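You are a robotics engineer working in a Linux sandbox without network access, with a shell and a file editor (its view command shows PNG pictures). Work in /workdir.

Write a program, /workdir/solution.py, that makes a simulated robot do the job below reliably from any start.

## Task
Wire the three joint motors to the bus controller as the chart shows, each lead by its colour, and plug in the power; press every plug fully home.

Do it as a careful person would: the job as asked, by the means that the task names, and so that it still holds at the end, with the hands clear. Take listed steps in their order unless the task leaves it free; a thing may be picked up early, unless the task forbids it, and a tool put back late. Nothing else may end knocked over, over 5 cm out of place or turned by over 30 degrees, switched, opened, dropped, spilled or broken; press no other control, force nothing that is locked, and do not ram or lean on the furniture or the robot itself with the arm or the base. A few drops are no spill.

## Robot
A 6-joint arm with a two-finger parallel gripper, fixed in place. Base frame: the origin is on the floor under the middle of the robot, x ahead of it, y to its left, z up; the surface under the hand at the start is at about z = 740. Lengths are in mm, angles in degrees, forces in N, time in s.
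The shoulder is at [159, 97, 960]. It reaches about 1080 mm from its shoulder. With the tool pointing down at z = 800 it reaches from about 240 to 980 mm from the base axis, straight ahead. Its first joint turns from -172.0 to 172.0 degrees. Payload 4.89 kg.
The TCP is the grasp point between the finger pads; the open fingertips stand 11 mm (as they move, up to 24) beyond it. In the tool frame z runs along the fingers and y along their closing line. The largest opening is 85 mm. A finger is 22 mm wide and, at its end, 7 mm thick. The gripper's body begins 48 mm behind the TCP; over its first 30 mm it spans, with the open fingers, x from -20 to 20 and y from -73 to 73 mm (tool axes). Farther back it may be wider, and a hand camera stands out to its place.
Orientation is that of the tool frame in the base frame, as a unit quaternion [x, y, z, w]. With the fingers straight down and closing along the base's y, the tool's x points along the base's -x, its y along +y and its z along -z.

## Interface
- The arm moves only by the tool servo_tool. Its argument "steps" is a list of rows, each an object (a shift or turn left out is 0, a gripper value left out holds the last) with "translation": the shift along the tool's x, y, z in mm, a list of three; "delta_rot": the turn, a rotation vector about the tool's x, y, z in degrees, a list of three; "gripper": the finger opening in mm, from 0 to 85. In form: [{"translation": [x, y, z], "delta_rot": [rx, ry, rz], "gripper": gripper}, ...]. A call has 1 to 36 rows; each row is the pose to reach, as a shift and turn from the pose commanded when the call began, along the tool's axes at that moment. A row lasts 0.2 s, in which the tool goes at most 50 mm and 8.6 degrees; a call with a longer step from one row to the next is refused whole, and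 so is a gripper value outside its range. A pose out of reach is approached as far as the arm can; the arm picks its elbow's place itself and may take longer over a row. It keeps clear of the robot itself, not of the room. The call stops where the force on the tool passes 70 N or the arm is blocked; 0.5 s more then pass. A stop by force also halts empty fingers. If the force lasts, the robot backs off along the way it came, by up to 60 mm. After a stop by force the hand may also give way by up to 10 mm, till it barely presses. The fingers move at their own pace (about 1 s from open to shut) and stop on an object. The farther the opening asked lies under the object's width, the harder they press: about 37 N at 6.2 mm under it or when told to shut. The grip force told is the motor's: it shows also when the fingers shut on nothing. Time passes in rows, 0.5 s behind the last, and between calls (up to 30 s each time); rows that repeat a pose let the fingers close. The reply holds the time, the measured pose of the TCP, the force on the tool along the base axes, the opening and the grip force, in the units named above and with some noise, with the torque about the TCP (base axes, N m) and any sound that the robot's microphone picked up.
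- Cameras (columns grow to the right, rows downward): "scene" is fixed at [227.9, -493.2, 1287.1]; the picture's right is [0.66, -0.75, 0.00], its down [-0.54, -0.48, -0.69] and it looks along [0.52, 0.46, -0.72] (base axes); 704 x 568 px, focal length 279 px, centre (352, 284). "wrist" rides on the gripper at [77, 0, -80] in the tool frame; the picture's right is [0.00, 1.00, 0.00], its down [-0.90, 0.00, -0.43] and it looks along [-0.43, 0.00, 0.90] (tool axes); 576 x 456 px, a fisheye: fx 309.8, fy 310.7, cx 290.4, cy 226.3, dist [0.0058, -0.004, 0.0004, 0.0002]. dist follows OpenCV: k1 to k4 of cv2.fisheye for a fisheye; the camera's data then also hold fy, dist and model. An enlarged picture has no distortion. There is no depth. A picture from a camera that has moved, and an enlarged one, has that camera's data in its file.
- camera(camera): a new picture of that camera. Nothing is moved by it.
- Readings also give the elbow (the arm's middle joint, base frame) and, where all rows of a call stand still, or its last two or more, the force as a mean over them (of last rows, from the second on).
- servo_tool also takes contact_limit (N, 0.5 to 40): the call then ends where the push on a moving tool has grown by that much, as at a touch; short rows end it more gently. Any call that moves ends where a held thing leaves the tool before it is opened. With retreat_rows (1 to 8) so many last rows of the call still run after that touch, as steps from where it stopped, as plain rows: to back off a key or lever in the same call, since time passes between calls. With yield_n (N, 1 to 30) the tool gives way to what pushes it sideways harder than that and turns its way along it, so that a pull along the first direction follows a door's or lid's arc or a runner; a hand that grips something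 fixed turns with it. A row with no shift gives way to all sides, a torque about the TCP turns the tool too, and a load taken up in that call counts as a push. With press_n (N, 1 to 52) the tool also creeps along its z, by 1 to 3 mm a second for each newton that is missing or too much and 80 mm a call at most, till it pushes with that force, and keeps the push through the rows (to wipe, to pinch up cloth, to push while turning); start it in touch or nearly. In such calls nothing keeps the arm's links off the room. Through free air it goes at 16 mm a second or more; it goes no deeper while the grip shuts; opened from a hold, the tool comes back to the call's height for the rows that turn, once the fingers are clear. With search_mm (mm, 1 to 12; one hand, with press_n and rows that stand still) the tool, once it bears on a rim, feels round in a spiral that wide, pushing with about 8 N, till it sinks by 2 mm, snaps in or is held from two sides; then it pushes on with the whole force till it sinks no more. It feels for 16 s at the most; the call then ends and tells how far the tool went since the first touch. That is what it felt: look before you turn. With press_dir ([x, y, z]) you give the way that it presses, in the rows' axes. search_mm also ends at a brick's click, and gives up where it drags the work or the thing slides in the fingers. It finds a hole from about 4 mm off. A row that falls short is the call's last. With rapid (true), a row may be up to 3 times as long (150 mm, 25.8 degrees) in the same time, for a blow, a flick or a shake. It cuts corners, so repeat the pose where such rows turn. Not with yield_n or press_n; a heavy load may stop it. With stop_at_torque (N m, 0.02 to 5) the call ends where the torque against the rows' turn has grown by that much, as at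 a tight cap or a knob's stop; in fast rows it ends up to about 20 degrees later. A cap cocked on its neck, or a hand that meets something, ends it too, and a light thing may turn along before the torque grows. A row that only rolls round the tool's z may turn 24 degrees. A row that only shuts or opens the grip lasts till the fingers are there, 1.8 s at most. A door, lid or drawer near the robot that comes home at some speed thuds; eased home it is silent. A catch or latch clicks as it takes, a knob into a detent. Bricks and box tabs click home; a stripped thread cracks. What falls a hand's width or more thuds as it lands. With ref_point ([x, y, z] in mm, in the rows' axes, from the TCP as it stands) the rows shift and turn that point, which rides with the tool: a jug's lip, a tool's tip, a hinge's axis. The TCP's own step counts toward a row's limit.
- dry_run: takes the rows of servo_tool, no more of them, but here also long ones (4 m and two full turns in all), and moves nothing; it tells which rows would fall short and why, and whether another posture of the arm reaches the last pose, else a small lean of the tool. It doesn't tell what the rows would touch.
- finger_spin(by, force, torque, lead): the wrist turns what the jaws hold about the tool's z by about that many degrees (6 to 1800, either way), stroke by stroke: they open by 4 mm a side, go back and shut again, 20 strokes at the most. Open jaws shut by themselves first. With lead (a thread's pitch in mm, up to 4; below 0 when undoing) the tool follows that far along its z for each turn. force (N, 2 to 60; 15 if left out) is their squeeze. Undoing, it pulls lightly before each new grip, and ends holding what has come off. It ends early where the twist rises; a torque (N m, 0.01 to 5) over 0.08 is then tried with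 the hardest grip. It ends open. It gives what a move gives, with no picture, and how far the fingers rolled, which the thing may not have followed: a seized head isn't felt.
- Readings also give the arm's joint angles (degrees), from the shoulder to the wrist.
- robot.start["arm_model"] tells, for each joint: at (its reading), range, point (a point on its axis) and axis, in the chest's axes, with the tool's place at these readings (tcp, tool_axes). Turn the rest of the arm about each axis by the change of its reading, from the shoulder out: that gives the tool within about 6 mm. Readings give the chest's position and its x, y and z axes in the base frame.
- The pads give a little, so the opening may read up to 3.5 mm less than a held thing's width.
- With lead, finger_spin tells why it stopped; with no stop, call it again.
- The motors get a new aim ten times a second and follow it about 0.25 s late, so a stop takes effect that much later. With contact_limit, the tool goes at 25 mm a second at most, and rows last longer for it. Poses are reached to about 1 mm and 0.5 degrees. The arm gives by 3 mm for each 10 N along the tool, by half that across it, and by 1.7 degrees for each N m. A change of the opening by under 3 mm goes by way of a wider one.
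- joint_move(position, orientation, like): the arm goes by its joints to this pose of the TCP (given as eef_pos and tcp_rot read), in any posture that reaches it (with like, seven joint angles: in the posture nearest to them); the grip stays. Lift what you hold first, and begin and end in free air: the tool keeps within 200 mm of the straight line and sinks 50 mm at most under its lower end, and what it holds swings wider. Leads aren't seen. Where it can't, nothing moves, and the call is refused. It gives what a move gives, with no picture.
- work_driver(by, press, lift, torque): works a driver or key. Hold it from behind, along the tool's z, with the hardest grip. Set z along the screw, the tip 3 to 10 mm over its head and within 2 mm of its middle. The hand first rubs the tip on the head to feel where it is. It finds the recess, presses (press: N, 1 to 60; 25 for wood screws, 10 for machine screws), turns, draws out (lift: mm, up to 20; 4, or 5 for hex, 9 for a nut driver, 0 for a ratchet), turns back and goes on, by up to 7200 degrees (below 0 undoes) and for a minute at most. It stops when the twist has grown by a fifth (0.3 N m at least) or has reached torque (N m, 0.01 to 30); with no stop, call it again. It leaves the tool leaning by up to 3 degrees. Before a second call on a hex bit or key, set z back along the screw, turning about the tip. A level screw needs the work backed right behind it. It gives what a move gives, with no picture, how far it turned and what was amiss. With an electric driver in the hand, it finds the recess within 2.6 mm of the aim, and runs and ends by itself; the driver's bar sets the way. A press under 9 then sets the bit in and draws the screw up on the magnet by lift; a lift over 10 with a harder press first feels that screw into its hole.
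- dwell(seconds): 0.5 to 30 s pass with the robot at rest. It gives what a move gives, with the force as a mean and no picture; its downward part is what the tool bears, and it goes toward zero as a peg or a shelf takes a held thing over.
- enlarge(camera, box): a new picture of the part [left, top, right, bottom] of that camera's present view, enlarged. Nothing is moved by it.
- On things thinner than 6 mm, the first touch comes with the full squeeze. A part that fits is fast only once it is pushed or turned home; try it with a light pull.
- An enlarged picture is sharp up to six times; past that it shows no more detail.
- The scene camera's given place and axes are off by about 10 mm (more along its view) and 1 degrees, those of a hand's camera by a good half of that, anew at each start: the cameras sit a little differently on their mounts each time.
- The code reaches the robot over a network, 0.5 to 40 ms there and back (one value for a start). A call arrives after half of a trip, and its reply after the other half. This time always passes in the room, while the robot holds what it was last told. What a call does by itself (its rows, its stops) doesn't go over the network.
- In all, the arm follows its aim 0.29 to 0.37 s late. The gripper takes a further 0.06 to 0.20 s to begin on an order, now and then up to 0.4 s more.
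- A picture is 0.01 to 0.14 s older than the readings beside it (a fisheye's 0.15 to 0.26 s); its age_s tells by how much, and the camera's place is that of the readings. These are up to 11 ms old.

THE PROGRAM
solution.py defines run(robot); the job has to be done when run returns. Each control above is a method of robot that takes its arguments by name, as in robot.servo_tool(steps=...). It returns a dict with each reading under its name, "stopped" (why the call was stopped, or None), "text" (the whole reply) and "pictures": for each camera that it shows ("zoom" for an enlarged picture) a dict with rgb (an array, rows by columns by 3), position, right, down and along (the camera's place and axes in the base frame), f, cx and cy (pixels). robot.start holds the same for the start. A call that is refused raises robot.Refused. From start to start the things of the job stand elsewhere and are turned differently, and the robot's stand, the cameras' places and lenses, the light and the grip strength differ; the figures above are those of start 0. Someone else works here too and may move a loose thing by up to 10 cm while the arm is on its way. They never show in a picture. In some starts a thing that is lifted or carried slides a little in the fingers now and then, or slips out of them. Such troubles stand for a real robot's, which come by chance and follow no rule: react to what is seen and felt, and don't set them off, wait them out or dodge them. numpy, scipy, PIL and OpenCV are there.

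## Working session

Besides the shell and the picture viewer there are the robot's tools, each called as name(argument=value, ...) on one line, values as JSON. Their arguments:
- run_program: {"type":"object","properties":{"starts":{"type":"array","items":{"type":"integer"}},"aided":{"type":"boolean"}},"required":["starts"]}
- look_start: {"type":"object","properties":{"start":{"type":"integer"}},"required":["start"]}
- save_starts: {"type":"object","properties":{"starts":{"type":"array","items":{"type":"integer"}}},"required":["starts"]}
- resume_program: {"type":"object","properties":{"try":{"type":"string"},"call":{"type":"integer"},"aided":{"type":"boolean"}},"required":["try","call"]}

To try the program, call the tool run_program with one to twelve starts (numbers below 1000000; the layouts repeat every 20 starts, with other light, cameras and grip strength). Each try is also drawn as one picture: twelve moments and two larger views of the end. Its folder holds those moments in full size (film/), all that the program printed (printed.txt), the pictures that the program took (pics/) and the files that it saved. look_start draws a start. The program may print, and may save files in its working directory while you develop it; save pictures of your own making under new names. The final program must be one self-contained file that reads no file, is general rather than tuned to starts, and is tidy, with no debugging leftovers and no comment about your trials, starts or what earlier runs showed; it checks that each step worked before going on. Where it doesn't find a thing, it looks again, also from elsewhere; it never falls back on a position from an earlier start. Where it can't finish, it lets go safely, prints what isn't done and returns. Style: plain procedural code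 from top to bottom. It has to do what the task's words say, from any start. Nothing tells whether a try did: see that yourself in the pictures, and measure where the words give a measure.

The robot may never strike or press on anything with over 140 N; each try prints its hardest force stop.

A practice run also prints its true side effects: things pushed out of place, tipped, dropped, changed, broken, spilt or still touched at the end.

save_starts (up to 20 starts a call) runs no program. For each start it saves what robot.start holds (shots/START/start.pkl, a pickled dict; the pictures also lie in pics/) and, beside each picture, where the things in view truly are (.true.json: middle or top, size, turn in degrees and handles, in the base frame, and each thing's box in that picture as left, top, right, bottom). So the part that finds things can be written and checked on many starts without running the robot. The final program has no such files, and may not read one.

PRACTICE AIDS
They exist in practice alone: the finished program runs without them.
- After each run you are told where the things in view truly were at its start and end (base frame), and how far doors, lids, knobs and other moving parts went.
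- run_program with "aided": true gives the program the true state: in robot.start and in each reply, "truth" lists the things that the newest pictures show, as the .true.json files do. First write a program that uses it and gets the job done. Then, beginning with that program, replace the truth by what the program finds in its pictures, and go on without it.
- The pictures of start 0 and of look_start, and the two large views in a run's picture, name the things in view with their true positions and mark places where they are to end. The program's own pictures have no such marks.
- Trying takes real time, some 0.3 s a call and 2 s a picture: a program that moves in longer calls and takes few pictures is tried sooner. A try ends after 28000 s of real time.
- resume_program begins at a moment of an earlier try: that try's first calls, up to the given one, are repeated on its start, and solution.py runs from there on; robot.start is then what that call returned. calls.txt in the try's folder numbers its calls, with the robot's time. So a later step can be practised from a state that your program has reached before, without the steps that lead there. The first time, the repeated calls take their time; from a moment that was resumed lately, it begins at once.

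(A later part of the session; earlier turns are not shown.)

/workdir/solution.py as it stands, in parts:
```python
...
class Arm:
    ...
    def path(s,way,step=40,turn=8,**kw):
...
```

View /workdir/tmp/a.png

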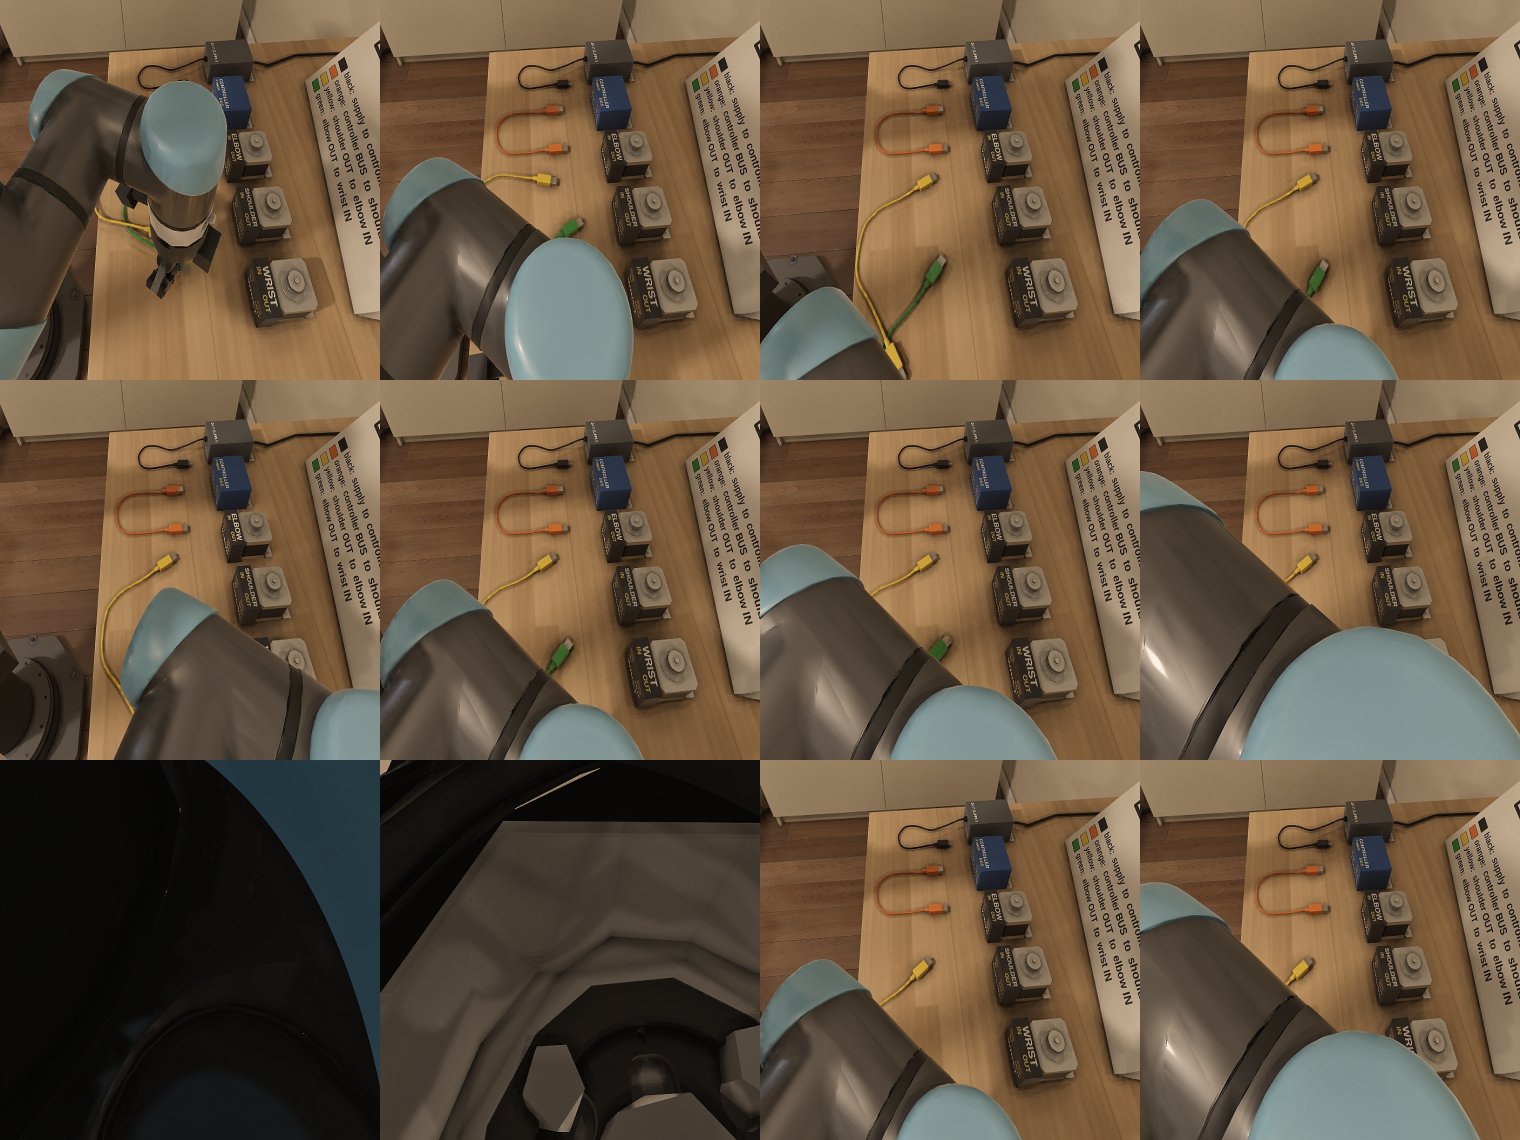

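```bash
cd /workdir; python3 - <<'E'
import pickle,numpy as np,cv2
ims=[]
for i in range(20):
    s=pickle.load(open(f'shots/{i}/start.pkl','rb'))
    im=cv2.resize(s['pictures']['wrist']['rgb'][::-1,::-1,::-1],(320,253),interpolation=cv2.INTER_AREA)
    cv2.putText(im,str(i),(10,30),0,1,(0,255,255),2); ims.append(im)
cv2.imwrite('tmp/a.png',np.vstack([np.hstack(ims[5*j:5*j+5]) for j in range(4)]))
E
```

```text
(no output)
```

View /workdir/tmp/a.png

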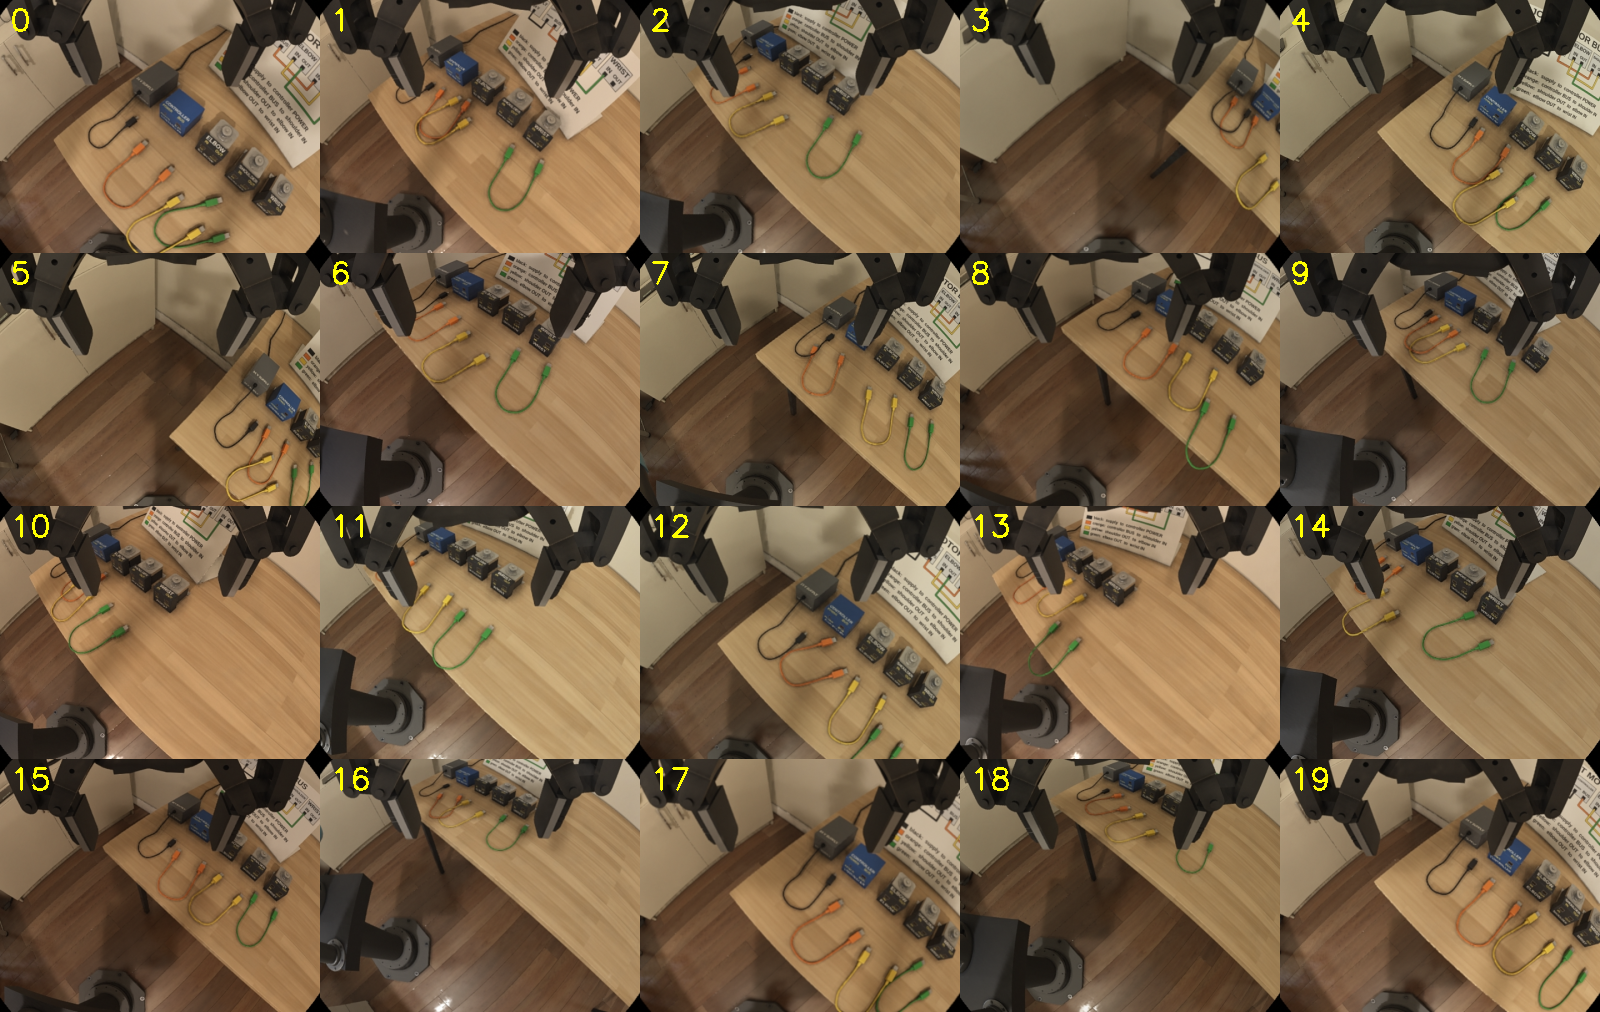

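```bash
cd /workdir; mkdir -p src; cat > src/10_base.py <<'E'
"""Wire the joint motors to the bus controller as the chart shows, then plug in the power.

Lengths are in mm, angles in degrees, forces in N. The frame of a plug or a socket has
x along the way it goes in, y to the left and z up.
"""
from types import SimpleNamespace

import cv2
import numpy as np
from scipy.ndimage import map_coordinates
from scipy.optimize import least_squares
from scipy.spatial.transform import Rotation

UP = np.array([0.0, 0.0, 1.0])
TABLE_GUESS = 740.0
BOX_HEIGHT = 57.0
SOCKET_HEIGHT = 41.7
SOCKET_COUNT = 8


class GiveUp(Exception):
    """The job cannot go on."""


# ---------------------------------------------------------------- geometry

def unit(v):
    return np.asarray(v, float) / np.linalg.norm(v)


def turn(vector_deg):
    return Rotation.from_rotvec(vector_deg, degrees=True).as_matrix()


def turn_of(matrix):
    return Rotation.from_matrix(matrix).as_rotvec(degrees=True)


def level_frame(heading):
    return turn([0, 0, heading])


def heading_of(v):
    return float(np.degrees(np.arctan2(v[1], v[0])))


def wrap(angle):
    return (angle + 180) % 360 - 180


def hand_frame(heading, pitch=0.0):
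    """Fingers down and the camera behind them; a positive pitch swings the fingers ahead."""
    return level_frame(heading) @ turn([0, 180 - pitch, 0])


def project(cam, points):
    q = (np.asarray(points, float) - cam.p) @ cam.R
    r = np.hypot(q[..., 0], q[..., 1]) + 1e-9
    if cam.dist is None:
        scale = 1 / np.maximum(q[..., 2], 1e-3)
    else:
        angle = np.arctan2(r, q[..., 2])
        scale = angle * np.polyval([*cam.dist[::-1], 1], angle ** 2) / r
    return q[..., :2] * scale[..., None] * cam.f + cam.centre


def ray(cam, pixel):
    xy = (np.asarray(pixel, float) - cam.centre) / cam.f
    if cam.dist is None:
        return cam.R @ unit([*xy, 1])
    bent = angle = np.linalg.norm(xy) + 1e-9
    for _ in range(4):
        angle = bent / np.polyval([*cam.dist[::-1], 1], angle ** 2)
    return cam.R @ [*(xy * np.sin(angle) / bent), np.cos(angle)]


def on_level(cam, pixel, z):
    d = ray(cam, pixel)
    return cam.p + d * (z - cam.p[2]) / min(d[2], -1e-3)


def plane_grid(middle, right, down, width, height, step):
    """Points of a flat patch, laid out as the pixels of a picture."""
    x = np.arange(-round(width / 2 / step), round(width / 2 / step) + 1) * step
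    y = np.arange(-round(height / 2 / step), round(height / 2 / step) + 1) * step
    return middle + x[None, :, None] * right + y[:, None, None] * down


def resample(cam, image, grid):
    uv = project(cam, grid).astype(np.float32)
    return cv2.remap(image, uv[..., 0], uv[..., 1], cv2.INTER_LINEAR)


def disc(diameter):
    return cv2.getStructuringElement(cv2.MORPH_ELLIPSE, (int(diameter) | 1,) * 2)


def blobs(mask, least):
    """The connected parts of a mask that have at least so many pixels, largest first."""
    n, labels, stats, _ = cv2.connectedComponentsWithStats(mask.astype(np.uint8))
    order = sorted(range(1, n), key=lambda k: -stats[k, cv2.CC_STAT_AREA])
    return [labels == k for k in order if stats[k, cv2.CC_STAT_AREA] >= least]


# ---------------------------------------------------------------- arm and hand camera

def begin(robot):
    job = SimpleNamespace(robot=robot, table=TABLE_GUESS, mount_error=np.zeros(6))
    note_reply(job, robot.start)
    job.aim_p, job.aim_R = job.p, job.R
    told = as_camera(robot.start["pictures"]["wrist"])
    job.mount_p, job.mount_R = job.R.T @ (told.p - job.p), job.R.T @ told.R
    return job


def note_reply(job, reply):
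    job.reply = reply
    job.p = np.array(reply["eef_pos"], float)
    job.R = Rotation.from_quat(reply["tcp_rot"]).as_matrix()
    job.gap = reply["finger_gap"]
    job.force = np.array(reply.get("mean force", reply["wrist_force"]), float)


def send(job, poses, gap=None, **options):
    """Run a list of base-frame poses as rows. Returns False if the arm was stopped."""
    for first in range(0, len(poses), 36):
        part = poses[first:first + 36]
        rows = [{"translation": (job.aim_R.T @ (p - job.aim_p)).tolist(),
                 "delta_rot": turn_of(job.aim_R.T @ R).tolist()} for p, R in part]
        if gap is not None:
            rows[0]["gripper"] = float(gap)
        note_reply(job, job.robot.servo_tool(steps=rows, **options))
        if job.reply["stopped"]:
            job.aim_p, job.aim_R = job.p, job.R
            return False
        job.aim_p, job.aim_R = part[-1]
    return True


def move(job, p, R=None, via=(), gap=None, pace=45.0, rest=0, **options):
    """Go to a pose in straight, eased legs; pace is the longest row, rest a number of still rows."""
    R = job.aim_R if R is None else R
    poses, p0, R0 = [], job.aim_p, job.aim_R
    for p1, R1 in [*via, (np.asarray(p, float), R)]:
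        spin = turn_of(R0.T @ R1)
        n = int(np.ceil(1.5 * max(np.linalg.norm(p1 - p0) / pace, np.linalg.norm(spin) / 8.4, 0.1)))
        for t in np.arange(1, n + 1) / n:
            t = t * t * (3 - 2 * t)
            poses.append((p0 + (p1 - p0) * t, R0 @ turn(spin * t)))
        p0, R0 = p1, R1
    return send(job, poses + poses[-1:] * rest, gap, **options)


def as_camera(picture):
    fisheye = picture.get("model") == "fisheye"
    return SimpleNamespace(
        rgb=np.ascontiguousarray(picture["rgb"]), p=np.array(picture["position"], float),
        R=np.column_stack([picture["right"], picture["down"], picture["along"]]),
        f=np.array([picture["f"], picture["fy"] if fisheye else picture["f"]]),
        centre=np.array([picture["cx"], picture["cy"]]) - 0.5,
        dist=np.array(picture["dist"]) if fisheye else None)


def corrected(cam, error):
    return SimpleNamespace(**{**vars(cam), "p": cam.p + cam.R @ error[:3], "R": cam.R @ turn(error[3:])})


def look(job):
    return corrected(as_camera(job.robot.camera(camera="wrist")["pictures"]["wrist"]), job.mount_error)


def camera_offset(job):
    return job.mount_p + job.mount_R @ job.mount_error[:3]


def place_camera(job, where, R, **options):
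    move(job, where - R @ camera_offset(job), R, rest=3, **options)

E
cat > src/20_survey.py <<'E'

# ---------------------------------------------------------------- the row of boxes and its sockets

def blue_mask(rgb):
    r, g, b = cv2.split(cv2.GaussianBlur(rgb, (0, 0), 0.8).astype(np.float32))
    mask = (b > 1.45 * r + 4) & (b > 1.2 * g)
    return cv2.morphologyEx(mask.astype(np.uint8), cv2.MORPH_CLOSE, disc(7))


def spot_controller(job, cam):
    """Roughly where the blue box stands, or None."""
    for blob in blobs(blue_mask(cam.rgb), 25):
        pixel = np.argwhere(blob).mean(0)[::-1]
        where = on_level(cam, pixel, job.table + 0.7 * BOX_HEIGHT)
        area = blob.sum() * (np.linalg.norm(where - cam.p) / cam.f[0]) ** 2
        if 500 < area < 14000 and 250 < np.hypot(*where[:2]) < 1050:
            return where
    return None


def find_controller(job):
    where = spot_controller(job, corrected(as_camera(job.robot.start["pictures"]["wrist"]), job.mount_error))
    home = job.aim_p
    for swing in (0, -35, 35, -70, 70, -105, 105):
        if where is not None:
            return where
        heading = float(np.clip(heading_of(home) + swing, -130, 130))
        move(job, level_frame(heading) @ [480, 0, job.table + 350], hand_frame(heading), gap=85, rest=2)
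        where = spot_controller(job, look(job))
    if where is None:
        raise GiveUp("the controller is not to be seen")
    return where


def measure_row(job, cam, near):
    """The middle of the controller's top and the heading of the row, from a view above it."""
    top = np.array([*near[:2], job.table + BOX_HEIGHT])
    grid = plane_grid(top, np.array([1, 0, 0]), np.array([0, 1, 0]), 220, 220, 0.5)
    parts = blobs(resample(cam, blue_mask(cam.rgb), grid), 4000)
    if not parts:
        return None
    middle, _, angle = cv2.minAreaRect(grid[parts[0]][:, :2].astype(np.float32))
    top[:2] = middle
    shade = cv2.cvtColor(cam.rgb, cv2.COLOR_RGB2GRAY)

    def boxiness(heading):
        ahead, left = level_frame(heading).T[:2]
        line = top + np.arange(60, 260, 4)[:, None] * -left - 20 * ahead
        beside = [resample(cam, shade, (line + k * ahead)[None]).mean() for k in (0, -110)]
        return beside[1] - beside[0] if abs(wrap(heading - heading_of(top))) < 100 else -np.inf

    return top, max((wrap(angle + k) for k in (0, 90, 180, 270)), key=boxiness)


def find_row(job):
    """Set the row's frame: its origin lies on the table under the middle of the controller's front."""
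    where = find_controller(job)
    heading = heading_of(where)
    for back, height in ((40, 380), (0, 260)):
        ahead = level_frame(heading)[:, 0]
        place_camera(job, np.array([*where[:2], job.table + height]) - back * ahead, hand_frame(heading, -8), gap=85)
        found = measure_row(job, look(job), where)
        if found is None:
            raise GiveUp("the controller cannot be measured")
        where, heading = found
    job.heading = heading
    job.ahead, job.left = level_frame(heading).T[:2]
    job.origin = np.array([*where[:2], job.table]) - 28 * job.ahead


def at(job, right, back, height):
    """The point so far to the right of the row's origin, in front of it and above the table."""
    return job.origin - right * job.left - back * job.ahead + height * UP


def rim_scores(cam, middle, left, width, height, is_round, step):
    """How much each point of an upright patch looks like the middle of a socket's bright rim."""
    x, y, _ = plane_grid(np.zeros(3), np.array([1, 0, 0]), np.array([0, 1, 0]), 20, 15, step).transpose(2, 0, 1)
    off = np.hypot(x, y) - 3.55 if is_round else np.maximum(abs(x) - 6.8, abs(y) - 4.9)
    rim = np.exp(-(off / 0.6) ** 2).astype(np.float32)
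    grid = plane_grid(middle, -left, -UP, width + 20, height + 15, step)
    red = cv2.GaussianBlur(resample(cam, cam.rgb[..., 0].astype(np.float32), grid), (0, 0), 0.15 / step)
    ridges = np.sqrt(cv2.morphologyEx(red, cv2.MORPH_TOPHAT, disc(2.4 / step)) + 4)
    scores = cv2.matchTemplate(ridges, rim, cv2.TM_CCOEFF_NORMED)
    return scores, grid[rim.shape[0] // 2:, rim.shape[1] // 2:][:scores.shape[0], :scores.shape[1]]


def match_rim(cam, guess, left, is_round, reach):
    """The pixel at the middle of the rim near the guess, or None."""
    scores, grid = rim_scores(cam, guess, left, 2 * reach, 2 * reach, is_round, 0.2)
    y, x = np.unravel_index(scores.argmax(), scores.shape)
    if scores[y, x] < 0.72 or not (0 < y < scores.shape[0] - 1 and 0 < x < scores.shape[1] - 1):
        return None
    dx, dy = (0.5 * (a - c) / (a - 2 * b + c) for a, b, c in (scores[y, x - 1:x + 2], scores[y - 1:y + 2, x]))
    return project(cam, grid[y, x] - 0.2 * (dx * left + dy * UP))


def first_sockets(job, views):
    """Rough places of the sockets from left to right: the round one, then the square ones."""
    hits = []
    for cam in views:
        middle = at(job, (job.origin - cam.p) @ job.left, 0, SOCKET_HEIGHT)
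        scores, grid = rim_scores(cam, middle, job.left, 190, 30, False, 0.25)
        peaks = (scores == cv2.dilate(scores, np.ones((61, 61), np.uint8))) & (scores > 0.62)
        hits += list(grid[peaks])
    hits.sort(key=lambda p: -p @ job.left)
    breaks = np.flatnonzero(np.diff([-p @ job.left for p in hits]) > 14) + 1
    squares = [group.mean(0) for group in np.split(np.array(hits), breaks)] if hits else []
    if len(squares) != SOCKET_COUNT - 1:
        return None
    return np.array([squares[0] + 42 * job.left, *squares])


def adjust(job, views, points):
    """Fit the sockets' places and the error of the camera's mount to all views at once."""
    error = np.zeros(6)
    for reach in (11, 5, 2):
        seen = []
        for i, view in enumerate(views):
            cam = corrected(view, error)
            for k, point in enumerate(points):
                if np.linalg.norm(point - cam.p) < 230 and unit(point - cam.p) @ job.ahead > 0.45:
                    pixel = match_rim(cam, point, job.left, k == 0, reach)
                    if pixel is not None:
                        seen.append((i, k, pixel))
        if not seen or np.bincount([k for _, k, _ in seen], minlength=len(points)).min() < 2:
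            return None

        def misfit(x):
            cams, spots = [corrected(view, x[:6]) for view in views], x[6:].reshape(-1, 3)
            misses = [(project(cams[i], spots[k]) - pixel) * 0.4 for i, k, pixel in seen]
            return np.concatenate([*misses, x[:3] / 60, x[3:6] / 6])

        fit = least_squares(misfit, np.r_[error, points.ravel()], loss="soft_l1", f_scale=0.15)
        error, points = fit.x[:6], fit.x[6:].reshape(-1, 3)
    job.fit = fit
    return (error, points) if np.median(abs(fit.fun)) < 0.25 else None


def survey_sockets(job):
    """Find the sockets and calibrate the hand camera on them."""
    # Each view: where it aims along the row, its swing, the hand's pitch, the camera's range and height.
    square_on = [(right, 0, 35, 125, 95) for right in (0, 115, 215, 315)]
    slanted = [(315, 35, 30, 120, 105), (260, -35, 5, 100, 150), (165, 0, -10, 80, 165),
               (60, 35, 5, 100, 150), (0, -35, 30, 120, 105)]
    for shift in (0, 20, -20):
        views = []
        for right, swing, pitch, distance, height in square_on + slanted:
            back = level_frame(job.heading + swing)[:, 0] * distance
            place_camera(job, at(job, right + shift, 0, height) - back, hand_frame(job.heading + swing, pitch))
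            views.append(look(job))
        job.views = views
        points = first_sockets(job, views[:len(square_on)])
        found = None if points is None else adjust(job, views, points)
        if found is not None:
            break
    else:
        raise GiveUp("the sockets cannot be made out")
    job.mount_error, points = found
    job.table = points[:, 2].mean() - SOCKET_HEIGHT
    job.heading = heading_of(points[0] - points[-1]) - 90
    job.ahead, job.left = level_frame(job.heading).T[:2]
    job.origin = np.array([*points[:2, :2].mean(0), job.table])
    job.sockets = [SimpleNamespace(p=point, heading=heading_of(points[k & ~1] - points[k | 1]) - 90)
                   for k, point in enumerate(points)]

E
cat > dev_collect.py <<'E'

import pickle
def run(robot):
    job=begin(robot); out={}
    try:
        find_row(job); print('row',job.origin.round(1),round(job.heading,1))
        survey_sockets(job)
        print('err',job.mount_error.round(2),'res',np.sqrt(np.mean(job.fit.fun**2)).round(3),len(job.fit.fun)//2,'table',round(job.table,2),'heading',round(job.heading,2))
        print([(round(float((job.origin-s.p)@job.left),1),round(float((job.origin-s.p)@job.ahead),1),round(float(s.p[2]),1),round(s.heading,1)) for s in job.sockets])
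        out['over']=[]
        for right in (260,40):
            place_camera(job,at(job,right,165,270),hand_frame(job.heading,-10))
            r=robot.camera(camera='wrist'); out['over'].append(corrected(as_camera(r['pictures']['wrist']),job.mount_error)); out[f'truth{right}']=r['truth']
        place_camera(job,at(job,165,60,250),hand_frame(job.heading,48))
        out['chart']=look(job)
        plugs=[t for t in out['truth40']+out['truth260'] if 'plug' in t['name']]
        plugs=list({tuple(t['centre']):t for t in plugs}.values())
        plugs.sort(key=lambda t:-np.array(t['centre'])@job.left)
        out['close']=[]
        for t in plugs[:4]:
            P=np.array(t['centre']); h=t['yaw']+90; R=hand_frame(h); vs=[]
            for back,height in ((0,190),(77,160)):
                place_camera(job,P+height*UP-back*level_frame(h)[:,0],R,gap=40)
                told=SimpleNamespace(**vars(out['chart'])); told.p=job.p+job.R@camera_offset(job); told.R=job.R@job.mount_R@turn(job.mount_error[3:])
                u,v=project(told,P); w=int(45/np.linalg.norm(P-told.p)*310)
                r=robot.enlarge(camera='wrist',box=[int(u-w),int(max(0,v-w)),int(u+w),int(v+w)])
                vs.append(corrected(as_camera(r['pictures']['zoom']),job.mount_error))
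            out['close'].append((t,vs))
    except GiveUp as e:
        print('GIVEUP',e)
    d=dict(vars(job)); d.pop('robot'); d.pop('fit',None); out['job']=d
    pickle.dump(out,open('out.pkl','wb'))
E
cat src/10_base.py src/20_survey.py dev_collect.py > solution.py; python3 - <<'E'
import pickle,sys,numpy as np
sys.path.insert(0,'/workdir')
from solution import *
for i in range(20):
    s=pickle.load(open(f'shots/{i}/start.pkl','rb'))
    job=begin(SimpleNamespace(start=s))
    print(i,np.round(spot_controller(job,as_camera(s['pictures']['wrist']))),end=' ')
print(hand_frame(0,30).round(2))
E
```

```text
0 [ 665. -335.  780.] 1 [ 587. -404.  780.] 2 [ 702. -437.  780.] 3 [ 694. -509.  780.] 4 [ 617. -428.  780.] 5 [ 609. -362.  780.] 6 [ 694. -404.  780.] 7 [ 650. -422.  780.] 8 [ 718. -428.  780.] 9 [ 604. -503.  780.] 10 [ 806. -360.  780.] 11 [ 609. -431.  780.] 12 [ 692. -500.  780.] 13 [ 698. -329.  780.] 14 [ 579. -399.  780.] 15 [ 768. -470.  780.] 16 [ 715. -506.  780.] 17 [ 726. -410.  780.] 18 [ 774. -504.  780.] 19 [ 673. -426.  780.] [[-0.87  0.    0.5 ]
 [ 0.    1.    0.  ]
 [-0.5   0.   -0.87]]
```

run_program(starts=[1,3,9,10], aided=true)

```text
start 1: the program ran to its end; ended at 81 s after 58 calls; force stops 0; side effects: none; picture: runs/007_start1/film.png
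truly, at the start (base frame, mm): orange lead middle [399.0, -334.0, 743.0]; orange plug middle [499.0, -336.0, 746.0], turned -118.0 degrees; orange plug middle [454.0, -417.0, 746.0], turned -118.0 degrees; yellow lead middle [386.0, -323.0, 744.0]; yellow plug middle [470.0, -381.0, 746.0], turned -149.0 degrees; yellow plug middle [395.0, -413.0, 746.0], turned -142.0 degrees; green lead middle [213.0, -527.0, 743.0]; green plug middle [311.0, -533.0, 746.0], turned -120.0 degrees; green plug middle [267.0, -610.0, 746.0], turned -120.0 degrees; power lead middle [538.0, -229.0, 749.0]; black plug middle [529.0, -297.0, 746.0], turned -137.0 degrees
truly, at the end (base frame, mm): orange lead middle [399.0, -334.0, 743.0]; orange plug middle [499.0, -336.0, 746.0], turned -118.0 degrees; orange plug middle [454.0, -417.0, 746.0], turned -118.0 degrees; yellow lead middle [386.0, -323.0, 744.0]; yellow plug middle [470.0, -381.0, 746.0], turned -149.0 degrees; yellow plug middle [395.0, -413.0, 746.0], turned -142.0 degrees; green lead middle [213.0, -527.0, 743.0]; green plug middle [311.0, -533.0, 746.0], turned -120.0 degrees; green plug middle [267.0, -610.0, 746.0], turned -120.0 degrees; power lead middle [538.0, -229.0, 749.0]; black plug middle [529.0, -297.0, 746.0], turned -137.0 degrees
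row [ 556.9 -419.3  740. ] 45.0
GIVEUP the sockets cannot be made out

start 3: the program ran to its end; ended at 87 s after 58 calls; force stops 0; side effects: none; picture: runs/007_start3/film.png
truly, at the start (base frame, mm): orange lead middle [604.0, -347.0, 743.0]; orange plug middle [697.0, -377.0, 746.0], turned -135.0 degrees; orange plug middle [635.0, -440.0, 746.0], turned -135.0 degrees; yellow lead middle [444.0, -365.0, 742.0]; yellow plug middle [518.0, -429.0, 746.0], turned -157.0 degrees; yellow plug middle [437.0, -463.0, 746.0], turned -157.0 degrees; green lead middle [271.0, -528.0, 742.0]; green plug middle [369.0, -540.0, 746.0], turned -123.0 degrees; green plug middle [320.0, -613.0, 746.0], turned -123.0 degrees; power lead middle [657.0, -335.0, 753.0]; black plug middle [657.0, -416.0, 746.0], turned -141.0 degrees
truly, at the end (base frame, mm): orange lead middle [604.0, -347.0, 743.0]; orange plug middle [697.0, -377.0, 746.0], turned -135.0 degrees; orange plug middle [635.0, -440.0, 746.0], turned -135.0 degrees; yellow lead middle [444.0, -365.0, 742.0]; yellow plug middle [518.0, -429.0, 746.0], turned -157.0 degrees; yellow plug middle [437.0, -463.0, 746.0], turned -157.0 degrees; green lead middle [271.0, -528.0, 742.0]; green plug middle [369.0, -540.0, 746.0], turned -123.0 degrees; green plug middle [320.0, -613.0, 746.0], turned -123.0 degrees; power lead middle [657.0, -335.0, 753.0]; black plug middle [657.0, -416.0, 746.0], turned -141.0 degrees; wiring chart middle [722.0, -789.0, 873.0], turned -129.0 degrees
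row [ 717.1 -487.7  740. ] -135.0
GIVEUP the sockets cannot be made out

start 9: the program ran to its end; ended at 67 s after 44 calls; force stops 0; side effects: none; picture: runs/007_start9/film.png
truly, at the start (base frame, mm): orange lead middle [458.0, -378.0, 744.0]; orange plug middle [545.0, -416.0, 746.0], turned -142.0 degrees; orange plug middle [481.0, -476.0, 746.0], turned -142.0 degrees; yellow lead middle [426.0, -396.0, 743.0]; yellow plug middle [505.0, -451.0, 746.0], turned -150.0 degrees; yellow plug middle [430.0, -495.0, 746.0], turned -153.0 degrees; green lead middle [310.0, -561.0, 743.0]; green plug middle [408.0, -563.0, 746.0], turned -118.0 degrees; green plug middle [367.0, -641.0, 746.0], turned -118.0 degrees; power lead middle [576.0, -334.0, 749.0]; black plug middle [576.0, -396.0, 746.0], turned -133.0 degrees
truly, at the end (base frame, mm): orange lead middle [458.0, -378.0, 744.0]; orange plug middle [545.0, -416.0, 746.0], turned -142.0 degrees; orange plug middle [481.0, -476.0, 746.0], turned -142.0 degrees; yellow lead middle [426.0, -396.0, 743.0]; yellow plug middle [505.0, -451.0, 746.0], turned -150.0 degrees; yellow plug middle [430.0, -495.0, 746.0], turned -153.0 degrees; green lead middle [310.0, -561.0, 743.0]; green plug middle [408.0, -563.0, 746.0], turned -118.0 degrees; green plug middle [367.0, -641.0, 746.0], turned -118.0 degrees; power lead middle [576.0, -334.0, 749.0]; black plug middle [576.0, -396.0, 746.0], turned -133.0 degrees; wiring chart middle [736.0, -763.0, 873.0], turned -152.0 degrees
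row [ 597.7 -479.7  740. ] -44.5
err [ 4.87  5.88 -1.8   0.09 -0.2   0.21] res 0.062 36 table 740.52 heading -44.95
[(-21.0, 0.0, 782.3, -44.9), (21.0, -0.0, 782.3, -44.9), (97.0, -0.1, 782.2, -44.9), (133.0, -0.1, 782.2, -44.9), (197.0, -0.1, 782.2, -45.0), (233.0, -0.1, 782.1, -45.0), (297.0, 0.0, 782.2, -44.9), (332.9, 0.0, 782.2, -44.9)]

start 10: the program ran to its end; ended at 66 s after 44 calls; force stops 0; side effects: none; picture: runs/007_start10/film.png
truly, at the start (base frame, mm): orange lead middle [589.0, -277.0, 743.0]; orange plug middle [684.0, -300.0, 746.0], turned -130.0 degrees; orange plug middle [627.0, -368.0, 746.0], turned -130.0 degrees; yellow lead middle [517.0, -262.0, 744.0]; yellow plug middle [614.0, -284.0, 747.0], turned -128.0 degrees; yellow plug middle [557.0, -352.0, 746.0], turned -129.0 degrees; green lead middle [416.0, -356.0, 743.0]; green plug middle [503.0, -402.0, 746.0], turned -145.0 degrees; green plug middle [431.0, -454.0, 746.0], turned -145.0 degrees; power lead middle [721.0, -190.0, 749.0]; black plug middle [720.0, -254.0, 746.0], turned -139.0 degrees
truly, at the end (base frame, mm): orange lead middle [589.0, -277.0, 743.0]; orange plug middle [684.0, -300.0, 746.0], turned -130.0 degrees; orange plug middle [627.0, -368.0, 746.0], turned -130.0 degrees; yellow lead middle [517.0, -262.0, 744.0]; yellow plug middle [614.0, -284.0, 747.0], turned -128.0 degrees; yellow plug middle [557.0, -352.0, 746.0], turned -129.0 degrees; green lead middle [416.0, -356.0, 743.0]; green plug middle [503.0, -402.0, 746.0], turned -145.0 degrees; green plug middle [431.0, -454.0, 746.0], turned -145.0 degrees; power lead middle [721.0, -190.0, 749.0]; black plug middle [720.0, -254.0, 746.0], turned -139.0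 degrees; wiring chart middle [828.0, -660.0, 873.0], turned -152.0 degrees
row [ 743.2 -342.6  740. ] -45.0
err [ 2.34 -1.6   1.63  0.45 -0.69 -0.1 ] res 0.059 44 table 740.39 heading -44.99
[(-21.0, -0.1, 782.2, -45.2), (21.0, 0.1, 782.2, -45.2), (96.9, 0.0, 782.2, -44.8), (132.9, -0.1, 782.1, -44.8), (196.9, -0.1, 782.1, -44.9), (232.9, -0.2, 782.0, -44.9), (297.0, -0.1, 782.0, -45.1), (333.0, -0.1, 782.0, -45.1)]
```

```bash
cd /workdir; for d in $(ls -d runs/* | tail -4); do echo $d; cat $d/printed.txt; done
```

```text
runs/007_start1
row [ 556.9 -419.3  740. ] 45.0
GIVEUP the sockets cannot be made out
runs/007_start10
row [ 743.2 -342.6  740. ] -45.0
err [ 2.34 -1.6   1.63  0.45 -0.69 -0.1 ] res 0.059 44 table 740.39 heading -44.99
[(-21.0, -0.1, 782.2, -45.2), (21.0, 0.1, 782.2, -45.2), (96.9, 0.0, 782.2, -44.8), (132.9, -0.1, 782.1, -44.8), (196.9, -0.1, 782.1, -44.9), (232.9, -0.2, 782.0, -44.9), (297.0, -0.1, 782.0, -45.1), (333.0, -0.1, 782.0, -45.1)]
runs/007_start3
row [ 717.1 -487.7  740. ] -135.0
GIVEUP the sockets cannot be made out
runs/007_start9
row [ 597.7 -479.7  740. ] -44.5
err [ 4.87  5.88 -1.8   0.09 -0.2   0.21] res 0.062 36 table 740.52 heading -44.95
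[(-21.0, 0.0, 782.3, -44.9), (21.0, -0.0, 782.3, -44.9), (97.0, -0.1, 782.2, -44.9), (133.0, -0.1, 782.2, -44.9), (197.0, -0.1, 782.2, -45.0), (233.0, -0.1, 782.1, -45.0), (297.0, 0.0, 782.2, -44.9), (332.9, 0.0, 782.2, -44.9)]
```

```bash
cd /workdir; ls runs/007_start1/pics | head -8; python3 - <<'E'
import cv2,numpy as np
ims=[cv2.imread(f'runs/007_start{s}/pics/{k}_wrist.png')[::-1,::-1] for s in (1,3) for k in ('002','004')]
cv2.imwrite('tmp/a.png',np.vstack([np.hstack(ims[:2]),np.hstack(ims[2:])]))
E
```

```text
000_scene.json
000_scene.png
000_wrist.json
000_wrist.png
002_wrist.json
002_wrist.png
005_wrist.json
005_wrist.png[ WARN:0@0.030] global loadsave.cpp:275 findDecoder imread_('runs/007_start1/pics/004_wrist.png'): can't open/read file: check file path/integrity
Traceback (most recent call last):
  File "<stdin>", line 2, in <module>
TypeError: 'NoneType' object is not subscriptable
```

View /workdir/tmp/a.png

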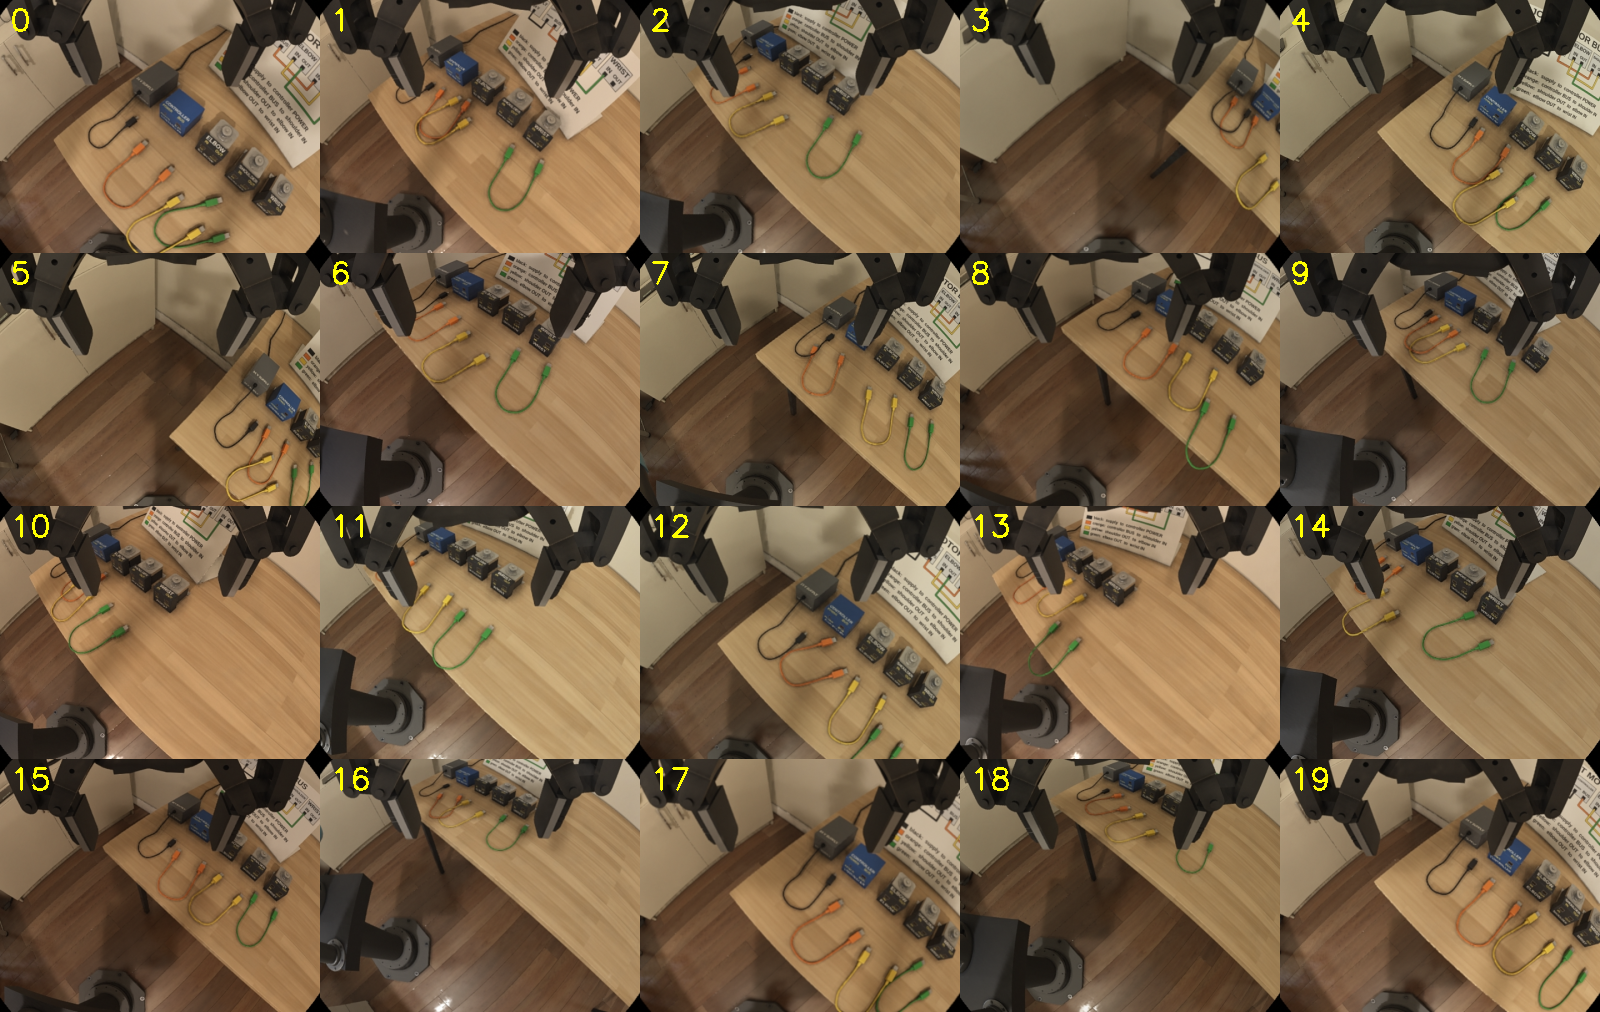

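```bash
cd /workdir; python3 - <<'E'
import re
s=open('src/20_survey.py').read()
a=s.index("    middle, _, angle = cv2.minAreaRect"); b=s.index("def find_row")
s=s[:a]+'''    top[:2], (width, depth), angle = cv2.minAreaRect(grid[parts[0]][:, :2].astype(np.float32))
    across = angle + 90 * (width > depth)
    return top, wrap(across + 180 * (abs(wrap(across - heading_of(top))) > 90))


'''+s[b:]
s=s.replace("for back, height in ((40, 380), (0, 260)):","for back, height in ((20, 380), (0, 260)):")
open('src/20_survey.py','w').write(s)
s=open('src/10_base.py').read().replace("SOCKET_HEIGHT = 41.7","SOCKET_HEIGHT = 42.0");open('src/10_base.py','w').write(s)
E
cat src/10_base.py src/20_survey.py dev_collect.py > solution.py
cat > dev.py <<'E'
import json,glob,pickle,cv2,numpy as np
def loadpic(path):
    d=json.load(open(path.replace('.png','.json'))); d['rgb']=cv2.imread(path)[:,:,::-1]; return d
E
python3 - <<'E'
from solution import *
from dev import *
for st in (1,3,9,10):
    for f in sorted(glob.glob(f'runs/007_start{st}/pics/*_wrist.png'))[1:3]:
        cam=as_camera(loadpic(f)); job=SimpleNamespace(table=740)
        w=spot_controller(job,cam); 
        top = np.array([*w[:2], 797]); grid = plane_grid(top, np.array([1, 0, 0]), np.array([0, 1, 0]), 220, 220, 0.5)
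        parts = blobs(resample(cam, blue_mask(cam.rgb), grid), 4000)
        print(st,measure_row(job,cam,w),cv2.minAreaRect(grid[parts[0]][:, :2].astype(np.float32))[1])
E
```

```text
1 (array([ 577.05853271, -400.68618774,  797.        ]), -45.26898956298828) (83.20198059082031, 67.34370422363281)
1 (array([ 576.60070801, -399.39578247,  797.        ]), -45.0) (84.49925994873047, 69.29645538330078)
3 (array([ 697.41387939, -505.18661499,  797.        ]), -45.59065628051758) (82.67607116699219, 68.63673400878906)
3 (array([ 697.28607178, -507.54595947,  797.        ]), -45.0) (84.85281372070312, 70.35711669921875)
9 (array([ 610.80780029, -505.19342041,  797.        ]), -45.0) (82.02438354492188, 68.58935546875)
9 (array([ 617.82318115, -499.4541626 ,  797.        ]), -45.0) (81.67082977294922, 67.88224792480469)
10 (array([ 763.92578125, -364.6619873 ,  797.        ]), -45.0) (80.25662231445312, 66.1144790649414)
10 (array([ 762.98742676, -362.49462891,  797.        ]), -45.0) (83.43859100341797, 68.94290924072266)
```

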